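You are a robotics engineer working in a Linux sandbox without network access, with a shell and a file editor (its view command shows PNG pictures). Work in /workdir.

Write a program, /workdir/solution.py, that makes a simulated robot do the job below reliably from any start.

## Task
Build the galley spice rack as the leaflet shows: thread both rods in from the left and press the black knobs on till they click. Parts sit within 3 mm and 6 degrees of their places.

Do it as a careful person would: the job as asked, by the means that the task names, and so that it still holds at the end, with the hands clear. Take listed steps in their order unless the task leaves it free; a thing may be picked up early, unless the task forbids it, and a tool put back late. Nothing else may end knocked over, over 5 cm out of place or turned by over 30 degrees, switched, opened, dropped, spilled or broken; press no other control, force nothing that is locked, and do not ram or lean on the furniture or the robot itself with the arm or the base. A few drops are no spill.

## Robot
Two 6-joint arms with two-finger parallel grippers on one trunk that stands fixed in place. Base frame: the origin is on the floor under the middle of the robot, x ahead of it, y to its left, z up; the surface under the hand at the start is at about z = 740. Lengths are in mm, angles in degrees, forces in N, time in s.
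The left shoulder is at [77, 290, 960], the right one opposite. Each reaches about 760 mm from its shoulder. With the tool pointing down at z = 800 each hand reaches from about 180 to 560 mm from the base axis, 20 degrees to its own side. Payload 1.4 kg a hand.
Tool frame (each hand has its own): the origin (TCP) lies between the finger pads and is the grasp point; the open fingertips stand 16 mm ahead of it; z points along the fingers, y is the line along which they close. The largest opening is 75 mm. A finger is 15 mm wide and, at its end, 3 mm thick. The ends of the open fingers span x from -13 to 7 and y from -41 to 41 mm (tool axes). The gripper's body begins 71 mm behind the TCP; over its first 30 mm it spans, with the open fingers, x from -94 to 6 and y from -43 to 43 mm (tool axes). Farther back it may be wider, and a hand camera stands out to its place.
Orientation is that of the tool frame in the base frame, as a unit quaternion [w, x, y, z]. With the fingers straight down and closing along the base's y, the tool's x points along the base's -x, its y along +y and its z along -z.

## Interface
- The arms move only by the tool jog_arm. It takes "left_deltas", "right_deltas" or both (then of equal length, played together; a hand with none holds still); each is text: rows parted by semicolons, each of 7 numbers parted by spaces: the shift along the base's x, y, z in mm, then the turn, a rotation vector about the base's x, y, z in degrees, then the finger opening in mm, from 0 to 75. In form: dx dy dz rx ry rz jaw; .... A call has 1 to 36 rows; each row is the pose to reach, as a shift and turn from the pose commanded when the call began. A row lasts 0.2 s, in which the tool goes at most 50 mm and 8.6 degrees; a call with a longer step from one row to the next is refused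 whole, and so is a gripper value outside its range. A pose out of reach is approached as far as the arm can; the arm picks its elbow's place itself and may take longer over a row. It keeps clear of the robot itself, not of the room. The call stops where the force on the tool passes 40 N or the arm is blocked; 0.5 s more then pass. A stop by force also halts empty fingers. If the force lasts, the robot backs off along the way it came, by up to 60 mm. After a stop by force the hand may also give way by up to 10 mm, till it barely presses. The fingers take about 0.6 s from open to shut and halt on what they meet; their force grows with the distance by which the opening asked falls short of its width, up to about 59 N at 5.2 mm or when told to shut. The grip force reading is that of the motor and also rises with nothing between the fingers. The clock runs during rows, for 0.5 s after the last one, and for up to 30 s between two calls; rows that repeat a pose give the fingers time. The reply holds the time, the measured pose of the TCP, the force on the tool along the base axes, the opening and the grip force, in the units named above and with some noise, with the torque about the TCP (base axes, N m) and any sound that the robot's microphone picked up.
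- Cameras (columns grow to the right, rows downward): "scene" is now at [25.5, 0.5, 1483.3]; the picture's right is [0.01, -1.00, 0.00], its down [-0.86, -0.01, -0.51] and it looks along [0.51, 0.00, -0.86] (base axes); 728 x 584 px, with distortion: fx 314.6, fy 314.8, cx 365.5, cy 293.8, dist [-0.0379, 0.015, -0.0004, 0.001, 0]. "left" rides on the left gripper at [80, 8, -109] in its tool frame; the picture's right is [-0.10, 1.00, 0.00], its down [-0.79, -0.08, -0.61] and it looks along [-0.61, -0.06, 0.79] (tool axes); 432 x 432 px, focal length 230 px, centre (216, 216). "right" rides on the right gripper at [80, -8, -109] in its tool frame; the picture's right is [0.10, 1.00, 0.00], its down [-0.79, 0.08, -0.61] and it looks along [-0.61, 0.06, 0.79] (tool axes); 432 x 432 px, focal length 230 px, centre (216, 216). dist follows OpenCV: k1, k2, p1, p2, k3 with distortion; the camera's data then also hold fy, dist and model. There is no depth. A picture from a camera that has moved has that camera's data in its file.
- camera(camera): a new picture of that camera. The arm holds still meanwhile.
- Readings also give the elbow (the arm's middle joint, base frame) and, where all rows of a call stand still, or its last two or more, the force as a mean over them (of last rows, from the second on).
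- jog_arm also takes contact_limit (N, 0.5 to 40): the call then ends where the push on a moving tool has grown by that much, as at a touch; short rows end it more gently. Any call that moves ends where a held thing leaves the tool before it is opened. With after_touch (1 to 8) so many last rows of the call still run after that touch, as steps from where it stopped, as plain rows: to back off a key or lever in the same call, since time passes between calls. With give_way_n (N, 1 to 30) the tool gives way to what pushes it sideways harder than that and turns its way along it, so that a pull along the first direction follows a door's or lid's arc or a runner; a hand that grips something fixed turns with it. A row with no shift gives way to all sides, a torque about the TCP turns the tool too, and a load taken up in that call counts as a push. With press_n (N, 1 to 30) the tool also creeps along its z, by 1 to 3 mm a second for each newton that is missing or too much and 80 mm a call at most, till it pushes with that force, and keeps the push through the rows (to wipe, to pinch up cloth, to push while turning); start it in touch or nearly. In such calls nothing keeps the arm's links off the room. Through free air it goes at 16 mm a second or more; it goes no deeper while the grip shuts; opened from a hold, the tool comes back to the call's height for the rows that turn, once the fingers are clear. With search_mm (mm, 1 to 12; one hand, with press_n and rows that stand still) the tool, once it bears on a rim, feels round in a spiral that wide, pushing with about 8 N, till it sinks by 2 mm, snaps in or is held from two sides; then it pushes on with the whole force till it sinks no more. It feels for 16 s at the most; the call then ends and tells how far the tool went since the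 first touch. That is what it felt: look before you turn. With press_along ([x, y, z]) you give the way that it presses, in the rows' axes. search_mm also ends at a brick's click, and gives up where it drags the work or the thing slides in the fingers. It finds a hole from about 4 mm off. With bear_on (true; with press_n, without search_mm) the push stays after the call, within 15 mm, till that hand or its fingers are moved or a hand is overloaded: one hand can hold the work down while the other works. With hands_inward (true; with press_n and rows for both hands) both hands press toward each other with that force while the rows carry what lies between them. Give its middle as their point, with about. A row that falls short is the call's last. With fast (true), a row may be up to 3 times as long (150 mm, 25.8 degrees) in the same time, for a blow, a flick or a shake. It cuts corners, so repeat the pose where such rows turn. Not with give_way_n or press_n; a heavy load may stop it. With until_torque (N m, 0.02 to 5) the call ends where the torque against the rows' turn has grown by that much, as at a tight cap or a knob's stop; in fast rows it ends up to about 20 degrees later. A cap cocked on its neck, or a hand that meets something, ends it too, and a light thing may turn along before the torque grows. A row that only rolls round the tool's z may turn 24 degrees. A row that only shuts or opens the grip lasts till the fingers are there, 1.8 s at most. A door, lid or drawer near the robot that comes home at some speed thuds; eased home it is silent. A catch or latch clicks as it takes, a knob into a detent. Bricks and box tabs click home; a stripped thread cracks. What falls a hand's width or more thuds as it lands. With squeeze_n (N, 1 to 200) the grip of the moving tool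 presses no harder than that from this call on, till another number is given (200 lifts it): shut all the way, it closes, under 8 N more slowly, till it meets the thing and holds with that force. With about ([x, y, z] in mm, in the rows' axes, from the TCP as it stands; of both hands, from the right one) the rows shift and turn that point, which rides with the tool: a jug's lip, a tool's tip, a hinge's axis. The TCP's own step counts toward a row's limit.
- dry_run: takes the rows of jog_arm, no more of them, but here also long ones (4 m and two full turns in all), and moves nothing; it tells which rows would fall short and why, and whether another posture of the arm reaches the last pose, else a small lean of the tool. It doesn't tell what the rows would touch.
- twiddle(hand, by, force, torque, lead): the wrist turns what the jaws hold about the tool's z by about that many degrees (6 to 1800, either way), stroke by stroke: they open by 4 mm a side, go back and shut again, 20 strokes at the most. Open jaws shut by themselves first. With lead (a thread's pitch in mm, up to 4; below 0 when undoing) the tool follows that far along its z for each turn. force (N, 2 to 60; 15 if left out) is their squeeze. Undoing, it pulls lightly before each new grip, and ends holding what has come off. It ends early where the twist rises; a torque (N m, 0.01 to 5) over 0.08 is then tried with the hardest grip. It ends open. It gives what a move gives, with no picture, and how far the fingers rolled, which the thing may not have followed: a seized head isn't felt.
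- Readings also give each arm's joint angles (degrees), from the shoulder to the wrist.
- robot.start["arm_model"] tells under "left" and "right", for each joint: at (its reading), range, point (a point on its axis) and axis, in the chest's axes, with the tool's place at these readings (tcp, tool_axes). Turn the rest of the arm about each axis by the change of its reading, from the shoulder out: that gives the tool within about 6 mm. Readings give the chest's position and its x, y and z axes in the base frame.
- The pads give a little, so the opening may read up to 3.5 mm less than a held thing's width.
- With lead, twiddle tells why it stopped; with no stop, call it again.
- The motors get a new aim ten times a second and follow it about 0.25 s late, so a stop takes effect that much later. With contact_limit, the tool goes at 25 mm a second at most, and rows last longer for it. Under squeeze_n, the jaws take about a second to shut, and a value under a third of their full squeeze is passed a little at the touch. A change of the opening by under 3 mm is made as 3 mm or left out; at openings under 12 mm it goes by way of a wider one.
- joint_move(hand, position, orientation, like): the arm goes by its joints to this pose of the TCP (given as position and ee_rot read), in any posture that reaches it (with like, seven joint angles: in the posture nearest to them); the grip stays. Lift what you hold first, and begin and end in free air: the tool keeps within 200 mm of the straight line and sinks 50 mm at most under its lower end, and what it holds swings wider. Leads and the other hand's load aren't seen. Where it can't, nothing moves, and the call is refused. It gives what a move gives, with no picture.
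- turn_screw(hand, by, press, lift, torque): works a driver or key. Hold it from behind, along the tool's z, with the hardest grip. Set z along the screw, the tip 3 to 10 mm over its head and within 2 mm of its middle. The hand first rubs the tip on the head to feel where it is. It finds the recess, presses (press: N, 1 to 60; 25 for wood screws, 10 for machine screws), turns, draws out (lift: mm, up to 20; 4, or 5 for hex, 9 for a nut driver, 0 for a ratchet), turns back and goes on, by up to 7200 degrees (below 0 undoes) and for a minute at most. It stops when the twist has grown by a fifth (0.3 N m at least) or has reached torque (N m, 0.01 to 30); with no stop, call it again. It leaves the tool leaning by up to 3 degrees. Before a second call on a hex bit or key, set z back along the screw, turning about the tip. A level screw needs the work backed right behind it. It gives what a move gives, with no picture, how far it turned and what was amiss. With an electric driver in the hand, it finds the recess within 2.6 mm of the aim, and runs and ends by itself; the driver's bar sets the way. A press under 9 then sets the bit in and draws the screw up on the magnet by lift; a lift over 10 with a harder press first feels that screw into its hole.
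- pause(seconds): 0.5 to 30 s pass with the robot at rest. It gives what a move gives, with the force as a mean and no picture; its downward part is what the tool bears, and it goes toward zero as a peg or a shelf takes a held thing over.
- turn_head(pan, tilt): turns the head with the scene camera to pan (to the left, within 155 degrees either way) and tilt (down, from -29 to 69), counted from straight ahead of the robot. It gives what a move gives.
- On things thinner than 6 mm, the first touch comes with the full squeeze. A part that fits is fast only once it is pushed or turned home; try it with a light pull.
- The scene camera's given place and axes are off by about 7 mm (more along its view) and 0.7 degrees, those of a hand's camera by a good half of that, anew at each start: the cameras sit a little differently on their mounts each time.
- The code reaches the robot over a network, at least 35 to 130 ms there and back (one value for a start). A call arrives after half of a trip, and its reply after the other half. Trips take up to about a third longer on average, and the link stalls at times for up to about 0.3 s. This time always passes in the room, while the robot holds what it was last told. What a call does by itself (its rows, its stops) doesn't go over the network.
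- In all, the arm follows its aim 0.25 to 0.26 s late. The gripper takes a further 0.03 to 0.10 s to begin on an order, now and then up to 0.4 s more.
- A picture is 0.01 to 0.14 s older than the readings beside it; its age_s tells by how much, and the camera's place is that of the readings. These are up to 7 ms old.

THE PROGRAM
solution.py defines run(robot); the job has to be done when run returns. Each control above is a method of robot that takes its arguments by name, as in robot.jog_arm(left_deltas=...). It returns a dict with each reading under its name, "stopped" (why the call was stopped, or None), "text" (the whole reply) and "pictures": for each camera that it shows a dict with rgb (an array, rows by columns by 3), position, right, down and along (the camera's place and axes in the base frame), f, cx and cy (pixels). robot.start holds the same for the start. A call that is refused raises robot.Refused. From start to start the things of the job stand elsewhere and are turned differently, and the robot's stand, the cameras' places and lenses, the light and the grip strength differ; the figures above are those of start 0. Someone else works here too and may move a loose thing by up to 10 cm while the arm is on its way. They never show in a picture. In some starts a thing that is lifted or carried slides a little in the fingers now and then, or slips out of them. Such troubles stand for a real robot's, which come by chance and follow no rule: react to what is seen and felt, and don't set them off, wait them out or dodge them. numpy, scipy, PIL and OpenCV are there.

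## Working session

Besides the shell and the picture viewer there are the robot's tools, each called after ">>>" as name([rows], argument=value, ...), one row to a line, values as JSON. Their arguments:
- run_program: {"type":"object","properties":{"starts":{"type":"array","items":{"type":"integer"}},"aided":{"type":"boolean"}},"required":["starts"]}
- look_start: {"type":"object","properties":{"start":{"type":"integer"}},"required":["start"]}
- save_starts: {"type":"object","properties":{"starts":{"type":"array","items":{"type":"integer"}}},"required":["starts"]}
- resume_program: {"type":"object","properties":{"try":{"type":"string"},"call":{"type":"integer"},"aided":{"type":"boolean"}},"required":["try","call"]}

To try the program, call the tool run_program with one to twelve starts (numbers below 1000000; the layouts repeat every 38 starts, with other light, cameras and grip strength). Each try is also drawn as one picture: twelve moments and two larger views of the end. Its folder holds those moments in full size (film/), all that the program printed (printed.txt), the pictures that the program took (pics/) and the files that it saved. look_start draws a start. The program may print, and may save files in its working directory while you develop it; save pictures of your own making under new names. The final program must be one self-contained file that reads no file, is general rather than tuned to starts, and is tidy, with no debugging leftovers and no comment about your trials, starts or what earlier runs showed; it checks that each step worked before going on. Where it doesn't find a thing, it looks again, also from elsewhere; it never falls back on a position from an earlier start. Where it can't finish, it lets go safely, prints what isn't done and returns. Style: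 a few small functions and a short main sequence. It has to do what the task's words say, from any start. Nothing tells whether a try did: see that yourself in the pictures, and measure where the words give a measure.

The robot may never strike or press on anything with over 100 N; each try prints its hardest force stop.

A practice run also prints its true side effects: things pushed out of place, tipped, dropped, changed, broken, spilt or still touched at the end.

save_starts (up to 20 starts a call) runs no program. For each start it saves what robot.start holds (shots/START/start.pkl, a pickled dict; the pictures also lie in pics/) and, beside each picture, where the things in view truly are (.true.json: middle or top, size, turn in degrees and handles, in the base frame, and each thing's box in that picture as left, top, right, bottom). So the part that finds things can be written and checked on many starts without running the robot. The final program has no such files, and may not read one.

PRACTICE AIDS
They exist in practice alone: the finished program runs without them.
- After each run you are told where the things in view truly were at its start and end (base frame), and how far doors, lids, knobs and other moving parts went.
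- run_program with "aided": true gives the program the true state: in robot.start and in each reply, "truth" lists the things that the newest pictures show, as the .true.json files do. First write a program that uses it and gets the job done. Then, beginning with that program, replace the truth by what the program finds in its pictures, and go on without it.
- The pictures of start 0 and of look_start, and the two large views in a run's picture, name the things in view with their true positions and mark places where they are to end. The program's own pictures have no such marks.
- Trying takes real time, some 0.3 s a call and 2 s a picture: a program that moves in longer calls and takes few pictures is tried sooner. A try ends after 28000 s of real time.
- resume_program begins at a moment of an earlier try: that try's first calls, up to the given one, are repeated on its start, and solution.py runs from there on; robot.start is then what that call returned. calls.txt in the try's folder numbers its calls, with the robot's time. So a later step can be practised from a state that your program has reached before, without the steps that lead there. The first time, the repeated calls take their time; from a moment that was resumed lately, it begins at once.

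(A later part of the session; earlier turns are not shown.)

```bash
cd /workdir && cat src/f_world.py src/g_hand.py
```

```text
# ---------------------------------------------------------------- the things on the bench

GOOD_MATCH = {"wood": 0.45, "black": 0.45, "steel": 0.3}
FLOOR = np.array([0.15, 0.15, 0.15, 0.1, 0.1, 0.1])
NUDGED = np.array([6, 6, 0, 0, 0, 3])
SLIPPED = np.array([2.5, 0, 2.5, 0, 3, 0])
ON_BENCH = np.array([40, 40, 0.1, 0.05, 0.05, 25])
FALLEN = np.array([15, 15, 5, 6, 6, 8])


def level_axes(pose, point):
    """The room's axes at a point of a body, in the body's frame."""
    return inv(pose) @ shift(carry(pose, point))


class World(Belief):
    def __init__(self):
        super().__init__()
        self.bodies, self.fixtures, self.screens = [], [], []

    def add(self, name, shape, local=np.eye(4), sigma=np.zeros(6), parent=None):
        self.bodies.append(Body(self, name, shape, local, sigma, parent))
        return self.bodies[-1]

    def known(self):
        return [body for body in self.bodies if body.located]

    def family(self, lead):
        return [body for body in self.bodies if body.rides_on(lead)]

    def scene(self, group):
        """The group's shapes relative to its first body, and all the other shapes as they stand."""
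        return ([(body.shape, inv(group[0].pose) @ body.pose) for body in group],
                [(body.shape, body.pose, 1.5 if body.name == "gripper" else -0.3)
                 for body in self.known() if body not in group] + [(*placed, 0) for placed in self.screens])

    def find_near(self, picture, camera, group, widening=0):
        """Matches a group round the place where it is expected."""
        lead = group[0]
        return match(picture, camera.pose, lead.pose, *self.scene(group), self.spread(camera, lead) * 2 + widening)

    def check(self, picture, camera, group, floor):
        """Takes in a group's match. True if it is there, False if not, None if it can't be seen."""
        lead, fit = group[0], self.find_near(picture, camera, group)
        if fit is None:
            return None
        pose, information, quality, _ = fit
        LOG.append((lead.name, len(group), quality, fit[3], step_of(inv(lead.pose) @ pose)))
        if quality < GOOD_MATCH[lead.shape.stuff]:
            return False
        self.fuse(camera, lead, inv(camera.pose) @ pose, floored(information, floor))
        return True

    def notice_shift(self, picture, camera, group, sigma, axes):
        """Allows for a shift of this size if the group matches clearly better that way."""
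        lead, still = group[0], self.find_near(picture, camera, group)
        if still and still[3] > 12 and still[2] < 0.72:
            A = twists(axes) * sigma
            shifted = self.find_near(picture, camera, group, A @ A.T)
            if shifted and shifted[2] > max(still[2] + 0.08, 0.55):
                LOG.append(('say', 'nudged', 0, 999, lead.name, still[2], shifted[2], step_of(inv(lead.pose) @ shifted[0])))
                lead.loosen(sigma, axes)
                self.fuse(camera, lead, inv(camera.pose) @ shifted[0], floored(shifted[1], FLOOR * 8))

    def observe(self, picture, camera, bodies):
        """Brings the belief up to date with a picture, beginning with what shows best."""
        views = {body: View(picture, camera.pose, body.pose, *self.scene([body])) for body in bodies}
        shown = sorted((body for body in bodies if views[body].amount > 6), key=lambda body: -views[body].amount)
        for body in shown:
            group = [body] + [b for b in self.family(body) if b is not body]
            if body.parent is None:
                self.notice_shift(picture, camera, group, NUDGED, level_axes(body.pose, body.shape.middle))
            elif body.parent is camera.parent:
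                self.notice_shift(picture, camera, group, SLIPPED * [4, 0, 4, 0, 2, 0], inv(body.local))
            if len(group) > 1 and np.median(views[body].blur(self.spread(camera, body))) > 1.5:
                self.check(picture, camera, group, FLOOR * 8)
        seen = {body: self.check(picture, camera, [body], FLOOR) for body in shown}
        for lead in bodies:
            votes = [(1 if seen[body] else -1) * views[body].amount for body in shown if body.rides_on(lead)]
            if votes:
                seen[lead] = seen.get(lead) or sum(votes) > 0
        return seen

    def guesses(self, picture, camera, group, lies, area):
        """Scored poses for a group that lies in one of these ways, at the spots where the picture shows its stuff."""
        shapes, others = self.scene(group)
        stuff, eye = group[0].shape.stuff, camera[:3, 3]
        uv = np.argwhere(blurred(picture.gleam if stuff == "steel" else picture.stuff[stuff], 2.5)[::2, ::2] > 0.3)[:, ::-1] * 2.0
        rays = picture.rays(camera, uv)
        rays = rays[rays[:, 2] < -0.3]
        for lie, doubt in lies:
            middle = carry(lie, group[0].shape.middle)
            spots = np.unique(np.round((eye + rays * (middle[2] - eye[2]) / rays[:, 2:])[:, :2] / 5), axis=0) * 5
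            spots = np.c_[spots, np.full(len(spots), middle[2])][area(spots)]
            spots = spots[~obstructed(eye, spots, others)]
            cells = np.round(spots / 110)
            for near in (spots[(cells == cell).all(1)] for cell in np.unique(cells, axis=0)):
                pose = shift(near.mean(0) - middle) @ lie
                view = View(picture, camera, pose, shapes, [])
                if view.amount > 6:
                    k = view.sample(100)
                    uv = picture.project(camera, view.points[k] + (near - near.mean(0))[:, None])
                    score = picture.merit(stuff, 2.5, uv, view.normal[k], view.bare[k]).mean(1)
                    yield score.max(), shift(near[score.argmax()] - near.mean(0)) @ pose, doubt

    def shows(self, picture, camera, points):
        """Whether most of the points are in the picture and not behind a gripper."""
        uv = picture.project(camera.pose, points)
        grippers = [(body.shape, body.pose, 0) for body in self.bodies if body.name == "gripper"]
        return np.mean(((uv > 0) & (uv < picture.size)).all(1) & ~obstructed(camera.pose[:3, 3], points, grippers)) > 0.7

    def vacant(self, lead, pose):
        """Whether no other thing of the same shape is known to be at about this pose."""
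        return all(np.linalg.norm(body.middle - carry(pose, lead.shape.middle)) > 15
                   for body in self.known() if body is not lead and body.shape is lead.shape)

    def newness(self, picture, camera, body):
        """Gives a rating of a part's poses, from 0 to 1. A rod should have a gleam along it that ends where it does;
        a flat part should explain wood that no known thing does."""
        if body.shape is ROD:
            axis = np.outer(np.arange(-140, 141, 5), EX)
            signs = np.where(np.abs(axis[:, 0]) < 113, 1, -1) / 45
            return lambda pose: max(signs @ pick(picture.gleam, picture.project(camera, carry(pose, axis))), 0)
        if body.shape not in FLAT:
            return lambda pose: 1
        eye, uv = camera[:3, 3], np.mgrid[2:picture.size[0]:4, 2:picture.size[1]:4].reshape(2, -1).T
        ends = eye + picture.rays(camera, uv)
        free = ~obstructed(eye, ends, [(shape, T, 2) for shape, T, _ in self.scene([body])[1]], True)
        ends, votes = ends[free], 2 * pick(picture.timber, uv[free]) - 1
        return lambda pose: np.tanh(max(votes[obstructed(eye, ends, [(body.shape, pose, 0)], True)].sum(), 0) / 150)

    def search(self, picture, camera, lead, lies, area, hunches=()):
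        """Looks for a body (with what rides on it) all over an area of the bench, and near some likely poses."""
        group = [lead] + [body for body in self.family(lead) if body is not lead]
        new = self.newness(picture, camera.pose, lead)
        guesses = sorted(self.guesses(picture, camera.pose, group, lies, area), key=lambda guess: -guess[0] * new(guess[1]))
        resting, fallen = ([guess[1:] for guess in guesses if guess[2] is doubt] for doubt in (ON_BENCH, FALLEN))
        fits = []
        for pose, doubt in resting[:8] + fallen[:20] + [(pose, FALLEN) for pose in hunches]:
            if lead.shape is ROD:
                pose = max((pose @ shift(x, 0, 0) for x in range(-60, 61, 4)), key=new)
            if not self.shows(picture, camera, carry(pose, lead.shape.corners)):
                continue
            lead.put(pose, doubt, axes=level_axes(pose, lead.shape.middle))
            sight = unit(lead.middle - camera.pose[:3, 3])
            rough = block_diag((np.eye(3) - np.outer(sight, sight)) / 4 ** 2, np.diag([0, 0, 1 / 7 ** 2]))
            A = np.linalg.inv(twists(level_axes(pose, lead.shape.middle)))
            spread = np.linalg.inv(np.linalg.inv(self.spread(camera, lead)) + A.T @ rough @ A)
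            fit = match(picture, camera.pose, pose, *self.scene(group), spread)
            if fit and (fit[3] > 25 or lead.shape is KNOB) and self.vacant(lead, fit[0]) and new(fit[0]) > 0.1:
                fits.append((fit[2] * fit[3] / (fit[3] + 10) * np.sqrt(new(fit[0])), fit, pose, doubt))
        LOG.append(('search', lead.name, [(round(f[0], 2), round(f[1][2], 2), round(f[1][3])) for f in sorted(fits, key=lambda f: -f[0])]))
        _, fit, pose, doubt = max(fits, key=lambda f: f[0], default=[None] * 4)
        lead.found = fit is not None and fit[2] > GOOD_MATCH[lead.shape.stuff] + 0.1
        if lead.found:
            lead.put(pose, doubt, axes=level_axes(pose, lead.shape.middle))
            self.fuse(camera, lead, inv(camera.pose) @ fit[0], floored(fit[1], FLOOR * 8))
        return lead.found
LOG = []


# ---------------------------------------------------------------- keeping clear

def distances(points, shape):
    """For each point how far it is from a shape at least; below 0 inside."""
    return np.min([(points @ planes[:, :3].T + planes[:, 3]).max(1) for planes, _ in shape.blocks], 0)


def separation(movers, things, enough=40.0):
    """The least distance between two lists of placed shapes, up to what is enough."""
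    least = enough
    for (a, A), (b, B) in itertools.product(movers, things):
        relative = inv(B) @ A
        corners = carry(relative, a.corners)
        if np.maximum(corners.min(0) - b.high, b.low - corners.max(0)).max() < least:
            least = min(least, max(min(distances(carry(relative, a.probes), b).min(),
                                       distances(carry(inv(relative), b.probes), a).min()), -99))
    return least


def line(A, B, step):
    """Poses from A (left out) to B, at most this many mm and half as many degrees apart."""
    way = gap(A, B)
    n = int(max(np.linalg.norm(way[:3]), 2 * np.linalg.norm(way[3:])) / step) + 1
    return [moved(A, way * k / n) for k in range(1, n + 1)]


def sweep(a, b, step):
    n = int(np.abs(b - a).max() / step) + 1
    return [a + (b - a) * k / n for k in range(1, n + 1)]


def shortened(path, clear):
    """Cuts off a path's detours."""
    for _ in range(40):
        i, j = sorted(RANDOM.choice(len(path), 2, replace=False))
        cut = sweep(path[i], path[j], 3)
        if len(cut) < j - i and all(map(clear, cut)):
            path = path[:i + 1] + cut + path[j + 1:]
    return path


def grown_path(start, goal, clear):
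    """Grows trees of clear joint angles from both ends until they meet."""
    def grow(tree, target):
        path = min(tree, key=lambda path: np.linalg.norm((path[-1] - target) * [1, 1, 1, 0.7, 0.6, 0.3]))
        for q in itertools.takewhile(clear, sweep(path[-1], target, 3)):
            tree.append(path := path + [q])
        return path
    trees = [[start]], [[goal]]
    for k in range(160):
        target = np.clip((start, goal)[k % 2] + RANDOM.normal([0, -15, -5, 10, 0, 0], 30), LOWEST + 2, HIGHEST - 2)
        first = grow(trees[k % 2], target)
        second = grow(trees[1 - k % 2], first[-1])
        if np.allclose(first[-1], second[-1]):
            return shortened((first + second[::-1])[::1 - 2 * (k % 2)], clear)[1:]


# ---------------------------------------------------------------- moving an arm

STIFFNESS = np.array([80, 80, 80, 10, 10, 10]) * np.pi / 180
FRICTION = np.array([0.25, 0.2, 1.0, 1.0, 0.9, 0.75])
LOAD_FRICTION = np.array([0, 0.13, 0, 0, 0, 0])
SAG = np.array([0, -0.25, -0.25, 0, 0, 0])
GUARD = 20
RUN_UP = np.array([0, -2.5, 3, -2, 0, 0])
DRIFT = np.array([5, 5, 7, 1.5, 1.5, 1.5])
CLOSE = np.array([0.05, 0.05, 0.08, 0.1, 0.1, 0.15])


def drive(paths, speed=1.0):
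    """Commands lists of motor angles, one list for each hand. False if the robot stopped on the way."""
    hands, rows = list(paths), []
    last = [hand.aim for hand in hands]
    for angles in zip(*paths.values()):
        ways = [gap(T, chain(hand.side, np.clip(q, 1.5 - HIGHEST, HIGHEST - 1.5))[-1]) for hand, q, T in zip(hands, angles, last)]
        n = int(max(max(np.linalg.norm(w[:3]) / 48, np.linalg.norm(w[3:]) / 8.3) for w in ways) / speed) + 1
        rows += [[moved(T, w * k / n) for T, w in zip(last, ways)] for k in range(1, n + 1)]
        last = rows[-1]
    while rows:
        n = -(-len(rows) // -(-len(rows) // 36))
        while any(np.linalg.norm(gap(hand.aim, T)[3:]) > 170 for row in rows[:n] for hand, T in zip(hands, row)):
            n -= 1
        texts = collections.ChainMap(*[hand.deltas([row[k] for row in rows[:n]]) for k, hand in enumerate(hands)])
        reply = hands[0].robot.jog_arm(**texts)
        short = re.search(r"(\w+) hand out of reach.*?row (\d+).*?short by ([\d.]+) mm and ([\d.]+)", reply["text"])
        for hand in (hands[0], hands[0].other):
            hand.take(reply)
        for hand, T in zip(hands, rows[int(short[2]) - 1 if short else n - 1]):
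            hand.aim = T
            if reply["stopped"]:
                hand.rebase()
            elif short and short[1] == hand.name:
                hand.fall_short(float(short[3]), float(short[4]))
        for hand in (hands[0], hands[0].other):
            hand.mind_load()
        if short or reply["stopped"]:
            return False
        rows = rows[n:]
    return True


class Hand(Linkage):
    """An arm with its gripper and camera. All poses that it is given are true ones."""

    def __init__(self, robot, world, name):
        super().__init__(world, SIDES[name])
        self.robot, self.world, self.name = robot, world, name
        self.other, self.load, self.force = None, None, np.zeros(3)
        self.gripper = world.add("gripper", None, np.eye(4), [0.3, 0.15, 0.3, 0.1, 0.1, 0.1], self)
        self.take(robot.start)
        self.aim, self.wish, self.jaw, self.drift = self.reading, self.q, self.width, np.zeros(6)
        self.friction, self.sense, self.doubt = FRICTION, np.zeros(6), np.tile(np.eye(2) * 0.2 ** 2, (6, 1, 1))
        shot = robot.start["pictures"][name]
        mount = inv(self.reading) @ frame(shot["right"], shot["down"], shot["along"], shot["position"])
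        self.camera = Body(world, "camera", CAMERA, nudge(step_of(mount)), [3, 3, 6, 0.45, 0.45, 0.45], self)
        self.tint = table_tint(shot["rgb"])
        self.picture = Picture(shot, self.tint)

    def take(self, reply):
        w, *v = reply[self.name + "_ee_rot"]
        self.reading = shift(reply[self.name + "_position"])
        self.reading[:3, :3] = Rotation.from_quat([*v, w]).as_matrix()
        self.width, self.reply = reply[self.name + "_gripper_width"], reply
        self.gripper.shape = gripper_shape(round(self.width))
        self.turn_to(joints_for(self.side, self.reading))

    def rebase(self):
        """Notes that the robot now commands about the pose that it has reached."""
        self.aim, self.force = self.reading, np.zeros(3)
        self.fall_short(0, 0)

    def fall_short(self, length, angle):
        """Notes that the robot commands a pose so much short of the one that it was given."""
        back = gap(self.aim, self.reading)
        self.aim = moved(self.aim, np.r_[unit(back[:3]) * length, unit(back[3:]) * angle])
        self.wish, self.drift = self.q, np.zeros(6)
        self.doubt[:, 0, 0] += 1

    def mind_load(self):
        """Notices when the held part has slipped out of the fingers."""
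        if self.load and self.width < 2.5:
            part, self.load = self.load, None
            part.attach(None)
            part.found = False
            raise Lost(part)

    def angles(self, T):
        q = self.motors(T)
        if q is None:
            raise NoWay(f"a pose is beyond the {self.name} arm's reach")
        return q

    def frames_at(self, q):
        return self.footing @ chain(self.side, q + self.zeros + self.give * self.torques)

    @property
    def goal(self):
        """The true pose that was last aimed at."""
        return self.frames_at(self.wish)[-1] @ self.slop

    def links(self, frames, jaw=None):
        return [(gripper_shape(round(self.width if jaw is None else jaw)), frames[6]),
                (CAMERA, frames[6] @ self.camera.local), (WRIST, frames[3]), (FOREARM, frames[2])]

    def parts(self, q, jaw=None, load=True):
        frames = self.frames_at(q)
        held = self.world.family(self.load) if load and self.load else []
        return self.links(frames, jaw) + [(body.shape, frames[6] @ inv(self.pose) @ body.pose) for body in held]

    def apart(self, q, enough, other_q=None):
        """How far the two arms are from each other: truly, and by their motors, which the robot's own guard goes by."""
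        other, other_q = self.other, self.other.q if other_q is None else other_q
        by_motors = separation(self.links(chain(self.side, q)), other.links(chain(other.side, other_q)), enough)
        return separation(self.parts(q, load=False), other.parts(other_q, load=False), by_motors)

    def obstacles(self, ignore=()):
        return self.world.fixtures + [(body.shape, body.pose) for body in self.world.known()
                                      if body not in ignore and not body.rides_on(self) and body.name != "gripper"]

    @contextlib.contextmanager
    def imagined(self, T):
        """For a while the belief has the tool at this pose."""
        real, self.q = self.q, self.angles(T)
        self.correct(0)
        yield
        self.q = real
        self.correct(0)

    def room(self, q, things, enough, jaw=None, load=True):
        """How far the arm is from things, and by its motors from the robot's body."""
        by_motors = separation(self.links(chain(self.side, q), jaw), ROBOT, enough + GUARD) - GUARD
        return separation(self.parts(q, jaw, load), things, by_motors)

    def clearance(self, T, things, jaw=None, margin=3):
        """How far the arm would be from the things at this pose; far below 0 if it is out of reach."""
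        return self.room(self.motors(T, False), things, 40, jaw) if self.leeway(T) > margin else -99

    def routes(self, goal):
        """Ways through joint space that keep clear of everything."""
        things, start = self.obstacles() + self.other.parts(self.other.q, load=False), self.wish

        def room(q):
            return np.array([self.room(q, things, 23, None if self.load else self.jaw), self.apart(q, 46)])
        ends = [(q, room(q)) for q in (start, goal)]

        def clear(q):
            return (room(q) > np.min([(22, 45)] + [near - 2 + 0.6 * np.abs(q - end).max() for end, near in ends], 0)).all()
        neutral = np.array([0, -10, 0, 70, 0, 0])
        lifts = [lambda q: q, lambda q: q + [0, -4, -6, 10, 0, 0], lambda q: q + [0, -10, -10, 20, 0, 0],
                 lambda q: q + (neutral - q) * [0, 0.5, 0.5, 0.5, 0, 0], lambda q: q + (neutral - q) * [0, 1, 1, 1, 1, 0]]
        vias = [[lifts[i](start), lifts[j](goal)] for i, j in sorted(itertools.product(range(5), repeat=2), key=sum)]
        for via in vias:
            stops = [start, *np.clip(via, LOWEST + 2, HIGHEST - 2), goal]
            path = [q for a, b in zip(stops, stops[1:]) if (a != b).any() for q in sweep(a, b, 3)]
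            if all(clear(path[k]) for k in RANDOM.permutation(len(path))):
                yield path or [goal]
        yield from filter(None, (grown_path(start, goal, clear) for _ in range(2)))

    def permitted(self, path):
        """Whether the robot's own guard lets the arm follow these motor angles."""
        led = [q + self.lead(np.sign(q - before)) for before, q in zip([self.q, *path], path)]
        poses = [chain(self.side, q)[-1] for q in led[::-(len(led) // 24 + 1)][::-1]]
        return "fall short" not in self.robot.dry_run(**self.deltas(poses))["text"]

    def deltas(self, poses):
        rows = np.array([gap(self.aim, T) for T in poses])
        for last, row in zip(rows, rows[1:]):
            if np.linalg.norm(row[3:] - last[3:]) > 180:
                row[3:] -= 360 * unit(row[3:])
        return {self.name + "_deltas": ";".join(" ".join(f"{v:.3f}" for v in (*row, self.jaw)) for row in rows)}

    def lead(self, sense):
        """How far the commands must be ahead of the joints to move them this way (-1, 0 or 1 each) against friction."""
        return SAG + sense * (self.friction + LOAD_FRICTION * np.abs(self.torques))

    def commands(self, path, rest=3):
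        """What to command so that the joints follow a path. Joints that need not move are left to their friction."""
        path = np.array([self.q, *path])
        senses = np.sign(np.diff(path, axis=0)) * (np.abs(path - self.q).max(0) > CLOSE)
        self.wish, self.sense = path[-1], senses[-1]
        return [q + self.lead(sense) for q, sense in zip([*path, *[path[-1]] * rest], [senses[0], *senses, *[senses[-1]] * rest])]

    def learn(self, start, noise):
        """Where the joints came to rest tells of their friction and of the pose that the robot really commands,
        unless something was in their way."""
        went = np.where(self.sense != 0, self.sense, np.sign(self.q - start) * (np.abs(self.q - start) > 0.2))
        surprise = self.wish - self.q + self.lead(self.sense) - self.lead(went)
        H = np.c_[-np.abs(went), went]
        self.doubt = self.doubt + np.diag([0.16, 0.025]) ** 2
        PH = np.einsum("jab,jb->ja", self.doubt, H)
        variance = (PH * H).sum(1) + noise ** 2
        far = np.linalg.norm(gap(self.reading, chain(self.side, self.q + surprise)[-1]) / np.repeat([8, 2.5], 3)) > 1
        if far and (np.abs(surprise) > 1 + 4 * np.sqrt(variance)).any():
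            return
        gain = PH / variance[:, None]
        offset, friction = gain.T * surprise
        self.friction = np.clip(self.friction + friction, FRICTION - 0.45, FRICTION + 0.35)
        step = gap(self.reading, chain(self.side, self.q + offset)[-1])
        if self.doubt[:, 0, 0].min() < 0.4:
            step = np.clip(self.drift + step, -DRIFT, DRIFT) - self.drift
            self.drift = self.drift + step
        self.aim, self.doubt = moved(self.aim, step), self.doubt - gain[:, :, None] * PH[:, None]

    def run(self, path, speed=1.0, noise=0.12):
        """Follows motor angles through free air."""
        start, self.force = self.q, np.zeros(3)
        if not drive({self: self.commands(path)}, speed):
            raise Trouble(f"the {self.name} arm was stopped on its way")
        self.learn(start, noise)

    def travel(self, T, jaw=None):
        """Goes to a pose through free air. The fingers open no wider before it is there."""
        self.jaw = min(self.jaw, 75 if jaw is None else jaw)
        path = next(filter(self.permitted, itertools.islice(self.routes(self.angles(T)), 6)), None)
        if path is None:
            raise NoWay(f"the {self.name} arm finds no clear way")
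        self.run(path[::-2][::-1], 0.6 if self.load else 0.9, 0.3)
        self.drift = np.zeros(6)
        if np.linalg.norm(gap(self.pose, T)[:3]) > 8:
            self.doubt[:, 0, 0] += 1
        if jaw is not None and jaw > self.jaw:
            self.grip(jaw)

    def glide(self, T, step=8.0):
        """Goes along a straight line through free air. A stretched arm lands better if it always comes from above."""
        goal = self.angles(T)
        if goal[2] < 0 and np.abs(goal - self.q)[1:3].min() < 2:
            return self.run(sweep(self.q, goal + RUN_UP, 1.5) + sweep(goal + RUN_UP, goal, 1))
        self.run([self.angles(P) for P in line(self.pose, T, step)])

    def poise(self, T, point=(0, 0, 0), within=(0.6, 0.6, 0.8), axes=np.eye(4)):
        """Makes small moves until a point that rides on the tool is where it should be, along the axes of a frame.
        Gives up if something is in the way."""
        misses = []
        for attempt in range(9):
            miss = (carry(T, point) - carry(self.pose, point)) @ axes[:3, :3]
            if np.linalg.norm(miss / within) < 1 + attempt / 10 and np.linalg.norm(gap(self.pose, T)[3:]) < 0.7:
                break
            misses.append(np.linalg.norm(gap(self.pose, T)[:3]))
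            if attempt > 1 and min(misses[-2:]) > 5:
                break
            self.glide(T)
        LOG.append(('poise', attempt if np.linalg.norm(miss)<5 else 9, miss))

    def pushing(self, stages, point, step):
        """Commands for straight moves to (pose, force) stages; the force acts at a point that rides on the tool."""
        path, forces, last, force = [], [], self.pose @ shift(point), self.force
        for T, goal in stages:
            poses = line(last, T @ shift(point), step)
            poses += poses[-1:] * int(np.linalg.norm(goal - force) / 4 + 2 - len(poses))
            path += [self.angles(P @ shift(-np.array(point))) for P in poses]
            forces += list(np.linspace(force, goal, len(poses) + 1)[1:])
            last, force = poses[-1], goal
        give = self.joint_levers(last[:3, 3]) * 0.18 / np.pi / STIFFNESS[:, None]
        forces, self.force = [self.force] + forces + [force] * 3, force
        return [q + give @ f for q, f in zip(self.commands(path), forces)]

    def push(self, *stages, point=np.zeros(3), step=1.5):
        """Goes slowly through stages in which it may touch something. Tells how far the point stays from its goal."""
        drive({self: self.pushing(stages, point, step)})
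        miss = carry(stages[-1][0], point) - carry(self.pose, point)
        LOG.append(('say', 'push', miss))
        return miss

    def creep(self, T, step=2.0):
        return self.push((T, np.zeros(3)), step=step)

    def relax(self):
        """Takes away whatever push the arm still has."""
        self.wish, self.force = self.q, np.zeros(3)
        drive({self: [self.q + SAG] * 3})

    def back_off(self):
        """Makes a short move to where there is more room, if the arm has got too near to something."""
        things = self.obstacles()

        def room(T):
            return min(self.clearance(T, things, margin=0), self.apart(self.angles(T), 60) - 30) if self.leeway(T) > 0 else -99
        now = room(self.pose)
        ways = [way for way in unit(RANDOM.normal(0, 1, (40, 3))) if room(shift(10 * way) @ self.pose) > now]
        if now < 8 and ways:
            self.creep(max((shift(35 * way) @ self.pose for way in ways), key=room), 20)

    def grip(self, jaw):
        """Opens or shuts the fingers and tells the opening."""
        if self.jaw < self.width - 2 < jaw:
            self.relax()
            self.doubt[:, 0, 0] += 0.3 ** 2
        self.jaw = jaw
        drive({self: [joints_for(self.side, self.aim)] * 3})
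        return self.width

    def hold(self, part, grip):
        """Notes that the fingers have shut on a part, which now lies flat and midway between them."""
        G = grip.pose @ nudge(step_of(inv(part.pose @ grip.taken) @ self.pose) * [1, 0, 1, 0, 1, 0])
        part.put(inv(G), [1.2, 0.25, 1.2, 0.4, 1.5, 0.4], self, G)
        self.load, self.hold_grip = part, grip

    def look(self):
        """Takes a picture. Tells for each body in view whether it is where it was thought to be."""
        self.picture = Picture(self.robot.camera(camera=self.name)["pictures"][self.name], self.tint)
        bodies = [body for body in self.world.known() if body.name != "gripper"]
        self.world.screens = self.other.parts(self.other.q)[1:4]
        if self.width > 70 and not self.load:
            self.world.check(self.picture, self.camera, [self.gripper], FLOOR * 2)
        return self.world.observe(self.picture, self.camera, bodies)

    def vantages(self, target, ranges, aside):
        """Clear poses from which the camera has a point in the free part of its picture, off its middle by up to aside."""
        things, mount = self.obstacles(), self.camera.local
        for k in range(9000):
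            bold = min(k / 2000, 1)
            T = hand_down([0, 0, 0], *RANDOM.uniform([-140, -35, -50], [140, 60, 50]) * (1 + 0.3 * bold))
            sight = (T @ mount)[:3, :3] @ unit([0, -0.45, 1] + RANDOM.uniform(-1, 1, 3) * [aside, aside / 2, 0])
            T[:3, 3] = target - sight * (RANDOM.uniform(*ranges) + 110 * bold) - T[:3, :3] @ mount[:3, 3]
            if sight[2] < -0.3 and self.leeway(T) > 6 and self.apart(self.angles(T), 66) > 65 - 12 * bold:
                if self.clearance(T, things, None if self.load else 75) > 25:
                    yield T
```

```bash
cd /workdir && cat src/h_survey.py src/i_base.py && cat dev/full.py dev/e19.py dev/e29.py
```

```text
# ---------------------------------------------------------------- finding the things

def slab(*ranges):
    return Shape("").box(*ranges).done(), np.eye(4)


def leaflets(foot):
    """They stand behind the parts and lean back."""
    return Shape("").box((0, 300), (-900, 900), (0, 300)).done(), shift(foot, 0, TABLE) @ turn(0, 24, 0)


BENCH = slab((100, 1000), (-900, 900), (600, TABLE))
ROBOT = [slab((-200, 150), (-460, 460), (850, 892)), slab((-100, 70), (-70, 70), (850, 1600)),
         slab((-20, 125), (235, 365), (892, 1020)), slab((-20, 125), (-365, -235), (892, 1020))]


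def around(centre, radius):
    return lambda spots: np.linalg.norm(spots[:, :2] - centre[:2], axis=1) < radius


def lying(shape, yaws, tilts=(np.eye(4),), doubt=ON_BENCH, level=TABLE):
    """Poses of a shape whose lowest corner is at a level, each with its doubt."""
    return [(standing(0, 0, yaw, level - carry(tilt, shape.corners)[:, 2].min()) @ tilt, doubt) for yaw in yaws for tilt in tilts]


def likely_lies(body):
    """How a thing may lie that is not where it was. A flat part may have fallen any way round, on a face or an edge,
    on top of something or against it. Anything else is turned less; a rod may be propped up, a knob on its end."""
    shape, yaws = body.shape, heading(body.pose) + np.arange(-80, 81, 5)
    if shape is ROD:
        faces, tilts = [turn(0, 1, 0)], [turn(0, slope, 0) for slope in (-7, 7)]
    elif shape in FLAT:
        yaws, faces = range(0, 360, 12), FLAT[shape]
        tilts = [turn(0, slope, 0) @ turn(0, 0, edge) @ face for face in faces for edge in range(0, 360, 90) for slope in (20, 42, 66, 86)]
    else:
        return lying(shape, yaws[::2]) + lying(shape, (0, 15, 30) if shape is KNOB else (), [turn(0, 90, 0)])
    tilts = [tilt for tilt in tilts if np.ptp(carry(tilt, shape.corners)[:, 2]) < 110]
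    return lying(shape, yaws, faces) + lying(shape, yaws, faces, FALLEN, TABLE + 18) + lying(shape, yaws, tilts, FALLEN)


def hunches(body):
    """A part may have dropped back into its holder or be about where it was last, off the bench; an upright may lean there."""
    holder, seat = body.seat
    places = [T for T in (holder.pose @ seat, body.pose) if carry(T, body.shape.middle)[2] > TABLE + 12] if holder else []
    tilts = itertools.product((-15, 0, 15), range(-30, 31, 15), [0]) if body.shape is UPRIGHT else [(0, 0, 0)]
    return [shift(0, 0, np.linalg.norm(tilt) / 2) @ T @ turn(tilt) for tilt in tilts for T in places]


class Workshop:
    """The robot's two hands and the things of the job."""

    def __init__(self, robot):
        self.robot, self.world = robot, (world := World())
        self.left, self.right = self.hands = [Hand(robot, world, name) for name in SIDES]
        self.left.other, self.right.other = self.right, self.left
        world.fixtures = [slab((100, 1000), (-900, 900), (600, 850)), leaflets(630), *ROBOT]
        self.base = world.add("base", BASE)
        self.holders = [world.add(*named) for named in (("upright holder", UPRIGHT_HOLDER),
                                                        ("board holder", BOARD_HOLDER), ("rod rest", ROD_REST))]
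        self.uprights = [world.add("upright", UPRIGHT, shift(x, 7, 23), [0.7, 0.7, 0.3, 0.4, 1, 0.7], self.holders[0])
                         for x in (-52, 0, 52)]
        self.board = world.add("back board", BOARD, shift(0, 0, 6), [1.5, 0.7, 0.3, 1.5, 0.2, 0.5], self.holders[1])
        self.rods = [world.add("rod", ROD, shift(0, y, 21), [3, 0.7, 0.3, 0, 0.2, 0.4], self.holders[2]) for y in (-24, 24)]
        self.knobs = [world.add("knob", KNOB) for _ in range(2)]
        self.surveyed, self.site, self.bad_sites, self.balks, self.fitted = False, None, [], [], []

    def things(self):
        return [body for body in self.world.known() if body.name != "gripper"]


def parking(hand):
    return hand_down([280, 370 * hand.side, 1010], 0, 10)


def parked(hand):
    return np.linalg.norm(gap(hand.pose, parking(hand))) < 25


def park(hand):
    if not parked(hand):
        hand.travel(parking(hand))


def view(hand, target, ranges, merit, among=12, aside=0.15):
    """Goes to the best of some vantage points and looks."""
    poses = list(itertools.islice(hand.vantages(np.asarray(target, float), ranges, aside), among))
    for T in sorted(poses, key=merit, reverse=True)[:3]:
        with contextlib.suppress(NoWay):
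            hand.travel(T, None if hand.load else 75)
            return hand.look()
    raise NoWay(f"the {hand.name} camera can't get a view")


def steepness(hand, target):
    return lambda T: unit((T @ hand.camera.local)[:3, 3] - target)[2]


def novelty(hand, body):
    """How unsure the camera's place would be at a pose."""
    def merit(T):
        with hand.imagined(T):
            return np.diag(hand.world.spread(hand.camera, body)) @ [1, 1, 1, 9, 9, 9]
    return merit


def find(hand, body, centre, radius, lies):
    """Searches the bench round a point, from one place after another, and confirms the find from a second place."""
    last, likely, body.found = body.pose, hunches(body), False
    for attempt in range(7):
        aside = turn(0, 0, 120 * attempt)[:3, 0] * radius * (0.5 if attempt > 1 else 0)
        target = np.r_[centre[:2], TABLE + 20] + aside
        view(hand, target, (260, 340) if body.shape is KNOB else (330, 420), steepness(hand, target))
        if hand.world.search(hand.picture, hand.camera, body, lies, around(centre, radius), likely):
            eye = unit(hand.camera.pose[:3, 3] - body.middle)
            if view(hand, body.middle, (230, 330), lambda T: -abs(unit((T @ hand.camera.local)[:3, 3] - body.middle) @ eye - 0.88)).get(body):
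                return
        body.local, body.found = last, False
    raise Trouble(f"the {body.name} was not found")


def calibrate(hand, body):
    """Looks at a body from all sorts of postures, which brings out the arm's errors."""
    for _ in range(5):
        view(hand, body.middle, (240, 380), novelty(hand, body))


def fence(shop):
    """Marks as out of bounds the leaflets behind the job's things and the other job's parts to their left."""
    x, y, _ = np.vstack([carry(body.pose, body.shape.corners) for body in shop.things()]).max(0)
    shop.world.fixtures = [BENCH, leaflets(x + 10), slab((390, 900), (max(y + 5, 200), 900), (600, TABLE + 52)), *ROBOT]


def survey(shop):
    left, right = shop.hands
    for hand in shop.hands:
        park(hand)
    find(right, shop.base, np.array([390, -50]), 260, lying(BASE, range(0, 360, 12)))
    calibrate(right, shop.base)
    find(right, shop.holders[2], np.array([620, -190]), 230, lying(ROD_REST, range(-150, -29, 12)))
    for knob in shop.knobs:
        find(right, knob, np.array([440, -240]), 250, lying(KNOB, range(0, 180, 20)))
    park(right)
    calibrate(left, shop.base)
    find(left, shop.holders[0], np.array([420, 160]), 230, lying(UPRIGHT_HOLDER, range(0, 360, 12)))
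    find(left, shop.holders[1], np.array([600, 120]), 240, lying(BOARD_HOLDER, range(-180, 0, 12)))
    park(left)
    fence(shop)
    shop.surveyed = True


def sighted(hand, body):
    """Looks from above at the place where a body should be."""
    return body.located and view(hand, body.middle, (260, 340), steepness(hand, body.middle)).get(body)


def back_in_groove(hand, body):
    """Whether it is a rod that was lost over its rest and is seen, twice, to lie in its groove again."""
    (rest, groove), last = body.seat, body.pose
    if body.shape is ROD and np.linalg.norm((rest.pose @ groove - last)[:2, 3]) < 45:
        rest.loosen(NUDGED)
        body.put(groove, [8, 0.7, 0.3, 0, 0.2, 0.4], rest)
        if sighted(hand, body) and sighted(hand, body):
            return True
        body.put(last, FALLEN)
    return False


def find_again(shop, body):
    """Looks for a thing where it should be, then for what it stood on, then for itself all round that place."""
    if isinstance(body.parent, Hand):
        return body.loosen(SLIPPED * 3, inv(body.local))
    hand = max(shop.hands, key=lambda hand: body.middle[1] * hand.side - 1000 * bool(hand.load))
    park(hand.other)
    shop.world.fixtures.append(slab(*[(c - 220, c + 220) for c in body.middle[:2]], (600, TABLE + 110)))
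    try:
        for thing in dict.fromkeys([body.lead, body]):
            if not (sighted(hand, thing) or sighted(hand, thing) or back_in_groove(hand, thing)):
                thing.attach(None)
                find(hand, thing, thing.middle, 170, likely_lies(thing))
    finally:
        fence(shop)
    if hand.other.load:
        park(hand)


def approach(hand, body, G, before, jaw):
    """Brings the tool to just before a pose G on a body, correcting by sight on the way."""
    far = moved(np.eye(4), step_of(before) * 2)
    hand.travel(far @ body.pose @ G, jaw)
    for offset in (far, before):
        if not hand.look().get(body):
            raise Lost(body)
        hand.poise(before @ body.pose @ G, within=(1.5, 1.5, 2) if offset is far else (0.7, 0.7, 1.5))


# ---------------------------------------------------------------- sliding the base to where both hands can work on it

GRID = np.arange(240, 661, 10), np.arange(-340, 261, 10), np.arange(-180, 180, 7.5)


def upright_takes(shop):
    """For each hand and pitch how easily the uprights can be taken, the easiest first."""
    def eased(hand, upright, pitch):
        grip = next(grip for grip in GRIPS[UPRIGHT] if not grip.lean)._replace(pose=hand_down([0, -6, 66], 90, pitch))
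        return 99 if upright in shop.fitted or upright is hand.load else best_take(hand, upright, grip, hand.obstacles())[0]
    return {(hand, pitch): sorted((eased(hand, upright, pitch) for upright in shop.uprights), reverse=True)
            for hand in shop.hands for pitch in (-10, 0, 10, 20)}


def site_leeway(shop, site, takes):
    """The joints' least leeway over the moves that the building will take, with the base at this place.
    Near the robot's body the hands can't lean back far."""
    left, right = shop.hands
    needs = [left.leeway(site @ hand_down([x, -28, 50], 0, 10)) for x in (-335, -120)]
    needs += [right.leeway(site @ hand_down([150, -28, 46], 180, 35))]
    needs += [0.6 * (carry(site, [x, -28, 0])[0] - 215) for x in (-335, 220)]
    for k, x in list(enumerate(SLOTS[::-1]))[len(shop.fitted):]:
        best, most = -99, 0.4 * (carry(site, [x, 0, 0])[0] - 292)
        for (hand, pitch), eases in takes.items():
            if pitch <= most and min(eases[k], 24) > best:
                best = max(best, min(eases[k], hand.leeway(site @ hand_down([x, -6, 119], 90, pitch))))
        needs.append(best)
    return min(needs)


def astray(pose, site):
    """How far the farther end of the base is from where it would be at a site."""
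    ends = [[-118, 0, 0], [118, 0, 0]]
    return np.inf if site is None else np.linalg.norm(carry(pose, ends) - carry(site, ends), axis=1).max()


def sliding_way(shop):
    """The best way over the bench, as rows of x, y and yaw, from where the base lies to a good site."""
    others = [body for body in shop.things() if body.lead is not shop.base and not isinstance(body.parent, Hand)]
    points = np.vstack([carry(body.pose, body.shape.probes)[:, :2] for body in others])
    points = np.unique(np.round(points / 6), axis=0) * 6
    x, y, yaw = np.meshgrid(*GRID, indexing="ij")
    room = np.zeros(x.shape)
    for k, angle in enumerate(GRID[2]):
        offsets = (points - np.stack([x[..., k], y[..., k]], -1)[:, :, None]) @ turn(0, 0, angle)[:2, :2]
        room[..., k] = (np.abs(offsets) - BASE.high[:2]).max(-1).min(-1)
    toll = 1 + (np.clip(35 - room, 0, None) / 8) ** 3 + np.clip(270 - x, 0, None) / 8
    cost = np.full(x.shape, np.inf)
    takes = upright_takes(shop)
    for cell in map(tuple, np.argwhere((x >= 290) & (x <= 360) & (y % 20 == 0) & (np.abs(yaw + 90) < 25) & (room > 5))):
        site = standing(x[cell], y[cell], yaw[cell])
        strain = max(24 - site_leeway(shop, site, takes), 0) + 25 * sum(astray(site, bad) < 40 for bad in shop.bad_sites)
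        aside = abs(x[cell] - 320) + 4 * max(300 - x[cell], 0) + abs(y[cell]) / 2 + abs(yaw[cell] + 90)
        cost[cell] = 10 * toll[cell] + strain ** 2 + aside / 2
    for _ in range(120):
        cost = np.minimum(cost, toll + minimum_filter(cost, 3, mode=("nearest", "nearest", "wrap")))
    here = [*shop.base.pose[:2, 3], heading(shop.base.pose)]
    cell = tuple(np.abs(axis - value).argmin() for axis, value in zip(GRID, here))
    way, steps = [cell], sorted(itertools.product((-1, 0, 1), repeat=3), key=np.linalg.norm)
    while True:
        near = [(*np.clip(np.add(cell, step)[:2], 0, np.subtract(x.shape[:2], 1)), (cell[2] + step[2]) % x.shape[2]) for step in steps]
        best = min(near, key=lambda c: round(cost[c], 1))
        if not cost[best] + toll[cell] < cost[cell] + 0.2:
            break
        way.append(cell := best)
    way = np.array([here] + [(x[c], y[c], yaw[c]) for c in way[1:]])
    way[:, 2] = np.unwrap(way[:, 2], period=360)
    way[1:-1] = (way[:-2] + way[1:-1] + way[2:]) / 3
    return way


def pinches(shop):
    """The base is wider than the gripper opens: it is pinched between an end slot and that end, or by an upright in it."""
    if shop.fitted:
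        return [(upright.local @ hand_down([0, -6, 82], yaw, pitch), 9, 28)
                for pitch in (0, -15, 20, -30) for upright in shop.fitted[:3] for yaw in (90, -90)]
    return [(hand_down([x, -6, z], yaw, pitch) @ shift(4, 0, 0), 13.5, 19.5)
            for pitch, z in ((0, 21), (-15, 21), (20, 21), (-30, 24)) for x in (-111.2, 111.2) for yaw in (90, -90)]


def slide(shop, poses):
    """Slides the base through as many of these poses as one hand can reach."""
    base = shop.base

    def reach(hand, G, width, jaw):
        near, far = hand.obstacles([base]), hand.obstacles(shop.world.family(base))
        if hand.load or min(hand.clearance(shift(0, 0, z) @ base.pose @ G, near, jaw, 6) for z in (0, 40)) < 1:
            return 0
        return len(list(itertools.takewhile(lambda P: hand.clearance(P @ G, far, width, 6) > 4, poses)))
    count, hand, G, width, jaw = max(((reach(hand, *pinch), hand, *pinch) for pinch in pinches(shop) for hand in shop.hands),
                                     key=lambda c: c[0])
    LOG.append(('say', 'slide', len(poses), count, hand.name, G[:3, 3], show(base.pose), show(poses[-1])))
    if count < min(3, len(poses)):
        return False
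    park(hand.other)
    approach(hand, base, G, shift(0, 0, 17), jaw)
    if hand.creep(base.pose @ G)[2] > -5 and width - 4 < hand.grip(0) < width + 2:
        base.attach(hand)
        hand.load = base
        with contextlib.suppress(Trouble):
            hand.run([hand.angles(P @ G) for P in poses[:count]], 0.4)
            hand.poise(poses[count - 1] @ G, within=(3, 3, 3))
            hand.creep(shift(0, 0, TABLE - poses[0][2, 3]) @ hand.goal)
        hand.load, base.found = None, True
        base.attach(None)
        base.put(standing(*base.pose[:2, 3], heading(base.pose)), [3, 4, 0.1, 0.05, 0.05, 3])
    hand.grip(jaw)
    hand.creep(shift(0, 0, 45) @ hand.pose, 4)
    if not hand.look().get(base):
        raise Lost(base)
    return True


def clear_site(shop):
    """Before the building begins, moves a knob away that lies too near the site. False if there is none."""
    for knob in [] if shop.fitted or any(hand.load for hand in shop.hands) else shop.knobs:
        if separation([(KNOB, knob.pose)], [(BASE, shop.site)]) < 24:
            set_down(take(shop, [knob]), [(BASE, shop.site)])
            return True
    return False


def place_base(shop):
    """Brings the base, with what is built on it, to where both hands can work on it, as near as it will go."""
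    for attempt in range(8 if astray(shop.base.pose, shop.site) > 28 else 0):
        way = sliding_way(shop)
        shop.site = standing(*way[-1])
        if attempt < 2 and clear_site(shop):
            continue
        poses = [standing(*row, TABLE + (2 if shop.fitted else 4)) for row in way]
        if astray(shop.base.pose, shop.site) < 12 + 2 * attempt or not slide(shop, poses):
            return
def tr(shop):
    o=shop.left.robot.camera(camera='scene').get('truth')
    if o: print('  T',[(t['name'][-4:],[int(v) for v in t['centre']]) for t in o if any(k in t['name'] for k in ('end knob','guard','base','rack ')) and t['centre'][0]<385])
STEP=[0,0]; SAID=[]; LAST=[99]
class Enough(Exception): pass
def HOOK(shop,t):
    k,n=STEP[0],shop.left.robot.n
    if t is None:
        if n!=shop.left.robot.n0: checkpoint(shop,str(k))
        STEP[:]=[k+1,0]
        if k>=LAST[0]: raise Enough
    else:
        flush(); print(f"!! {k} @{n}: {t}"); SAID.append(f"{k}@{n}:{str(t)[4:30]}" if STEP[1]<4 else '+'); checkpoint(shop,f'{k}x{STEP[1]}'); STEP[1]+=1
def play(shop,last=99):
    LAST[0]=last
    try: build(shop); SAID.append('END%d'%len(shop.fitted))
    except Enough: pass
    finally: _print('; '.join(SAID),shop.left.robot.n)
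def main(robot):
    LOUD[:]=[0]; shop=Workshop(robot); play(shop); tr(shop)
_HOOK=HOOK
def HOOK(shop,t):
    _HOOK(shop,t)
    if STEP[1]>=3: raise Enough
def main(robot):
    LOUD[:]=[0,'say']; shop=Workshop(robot); play(shop,7)
```

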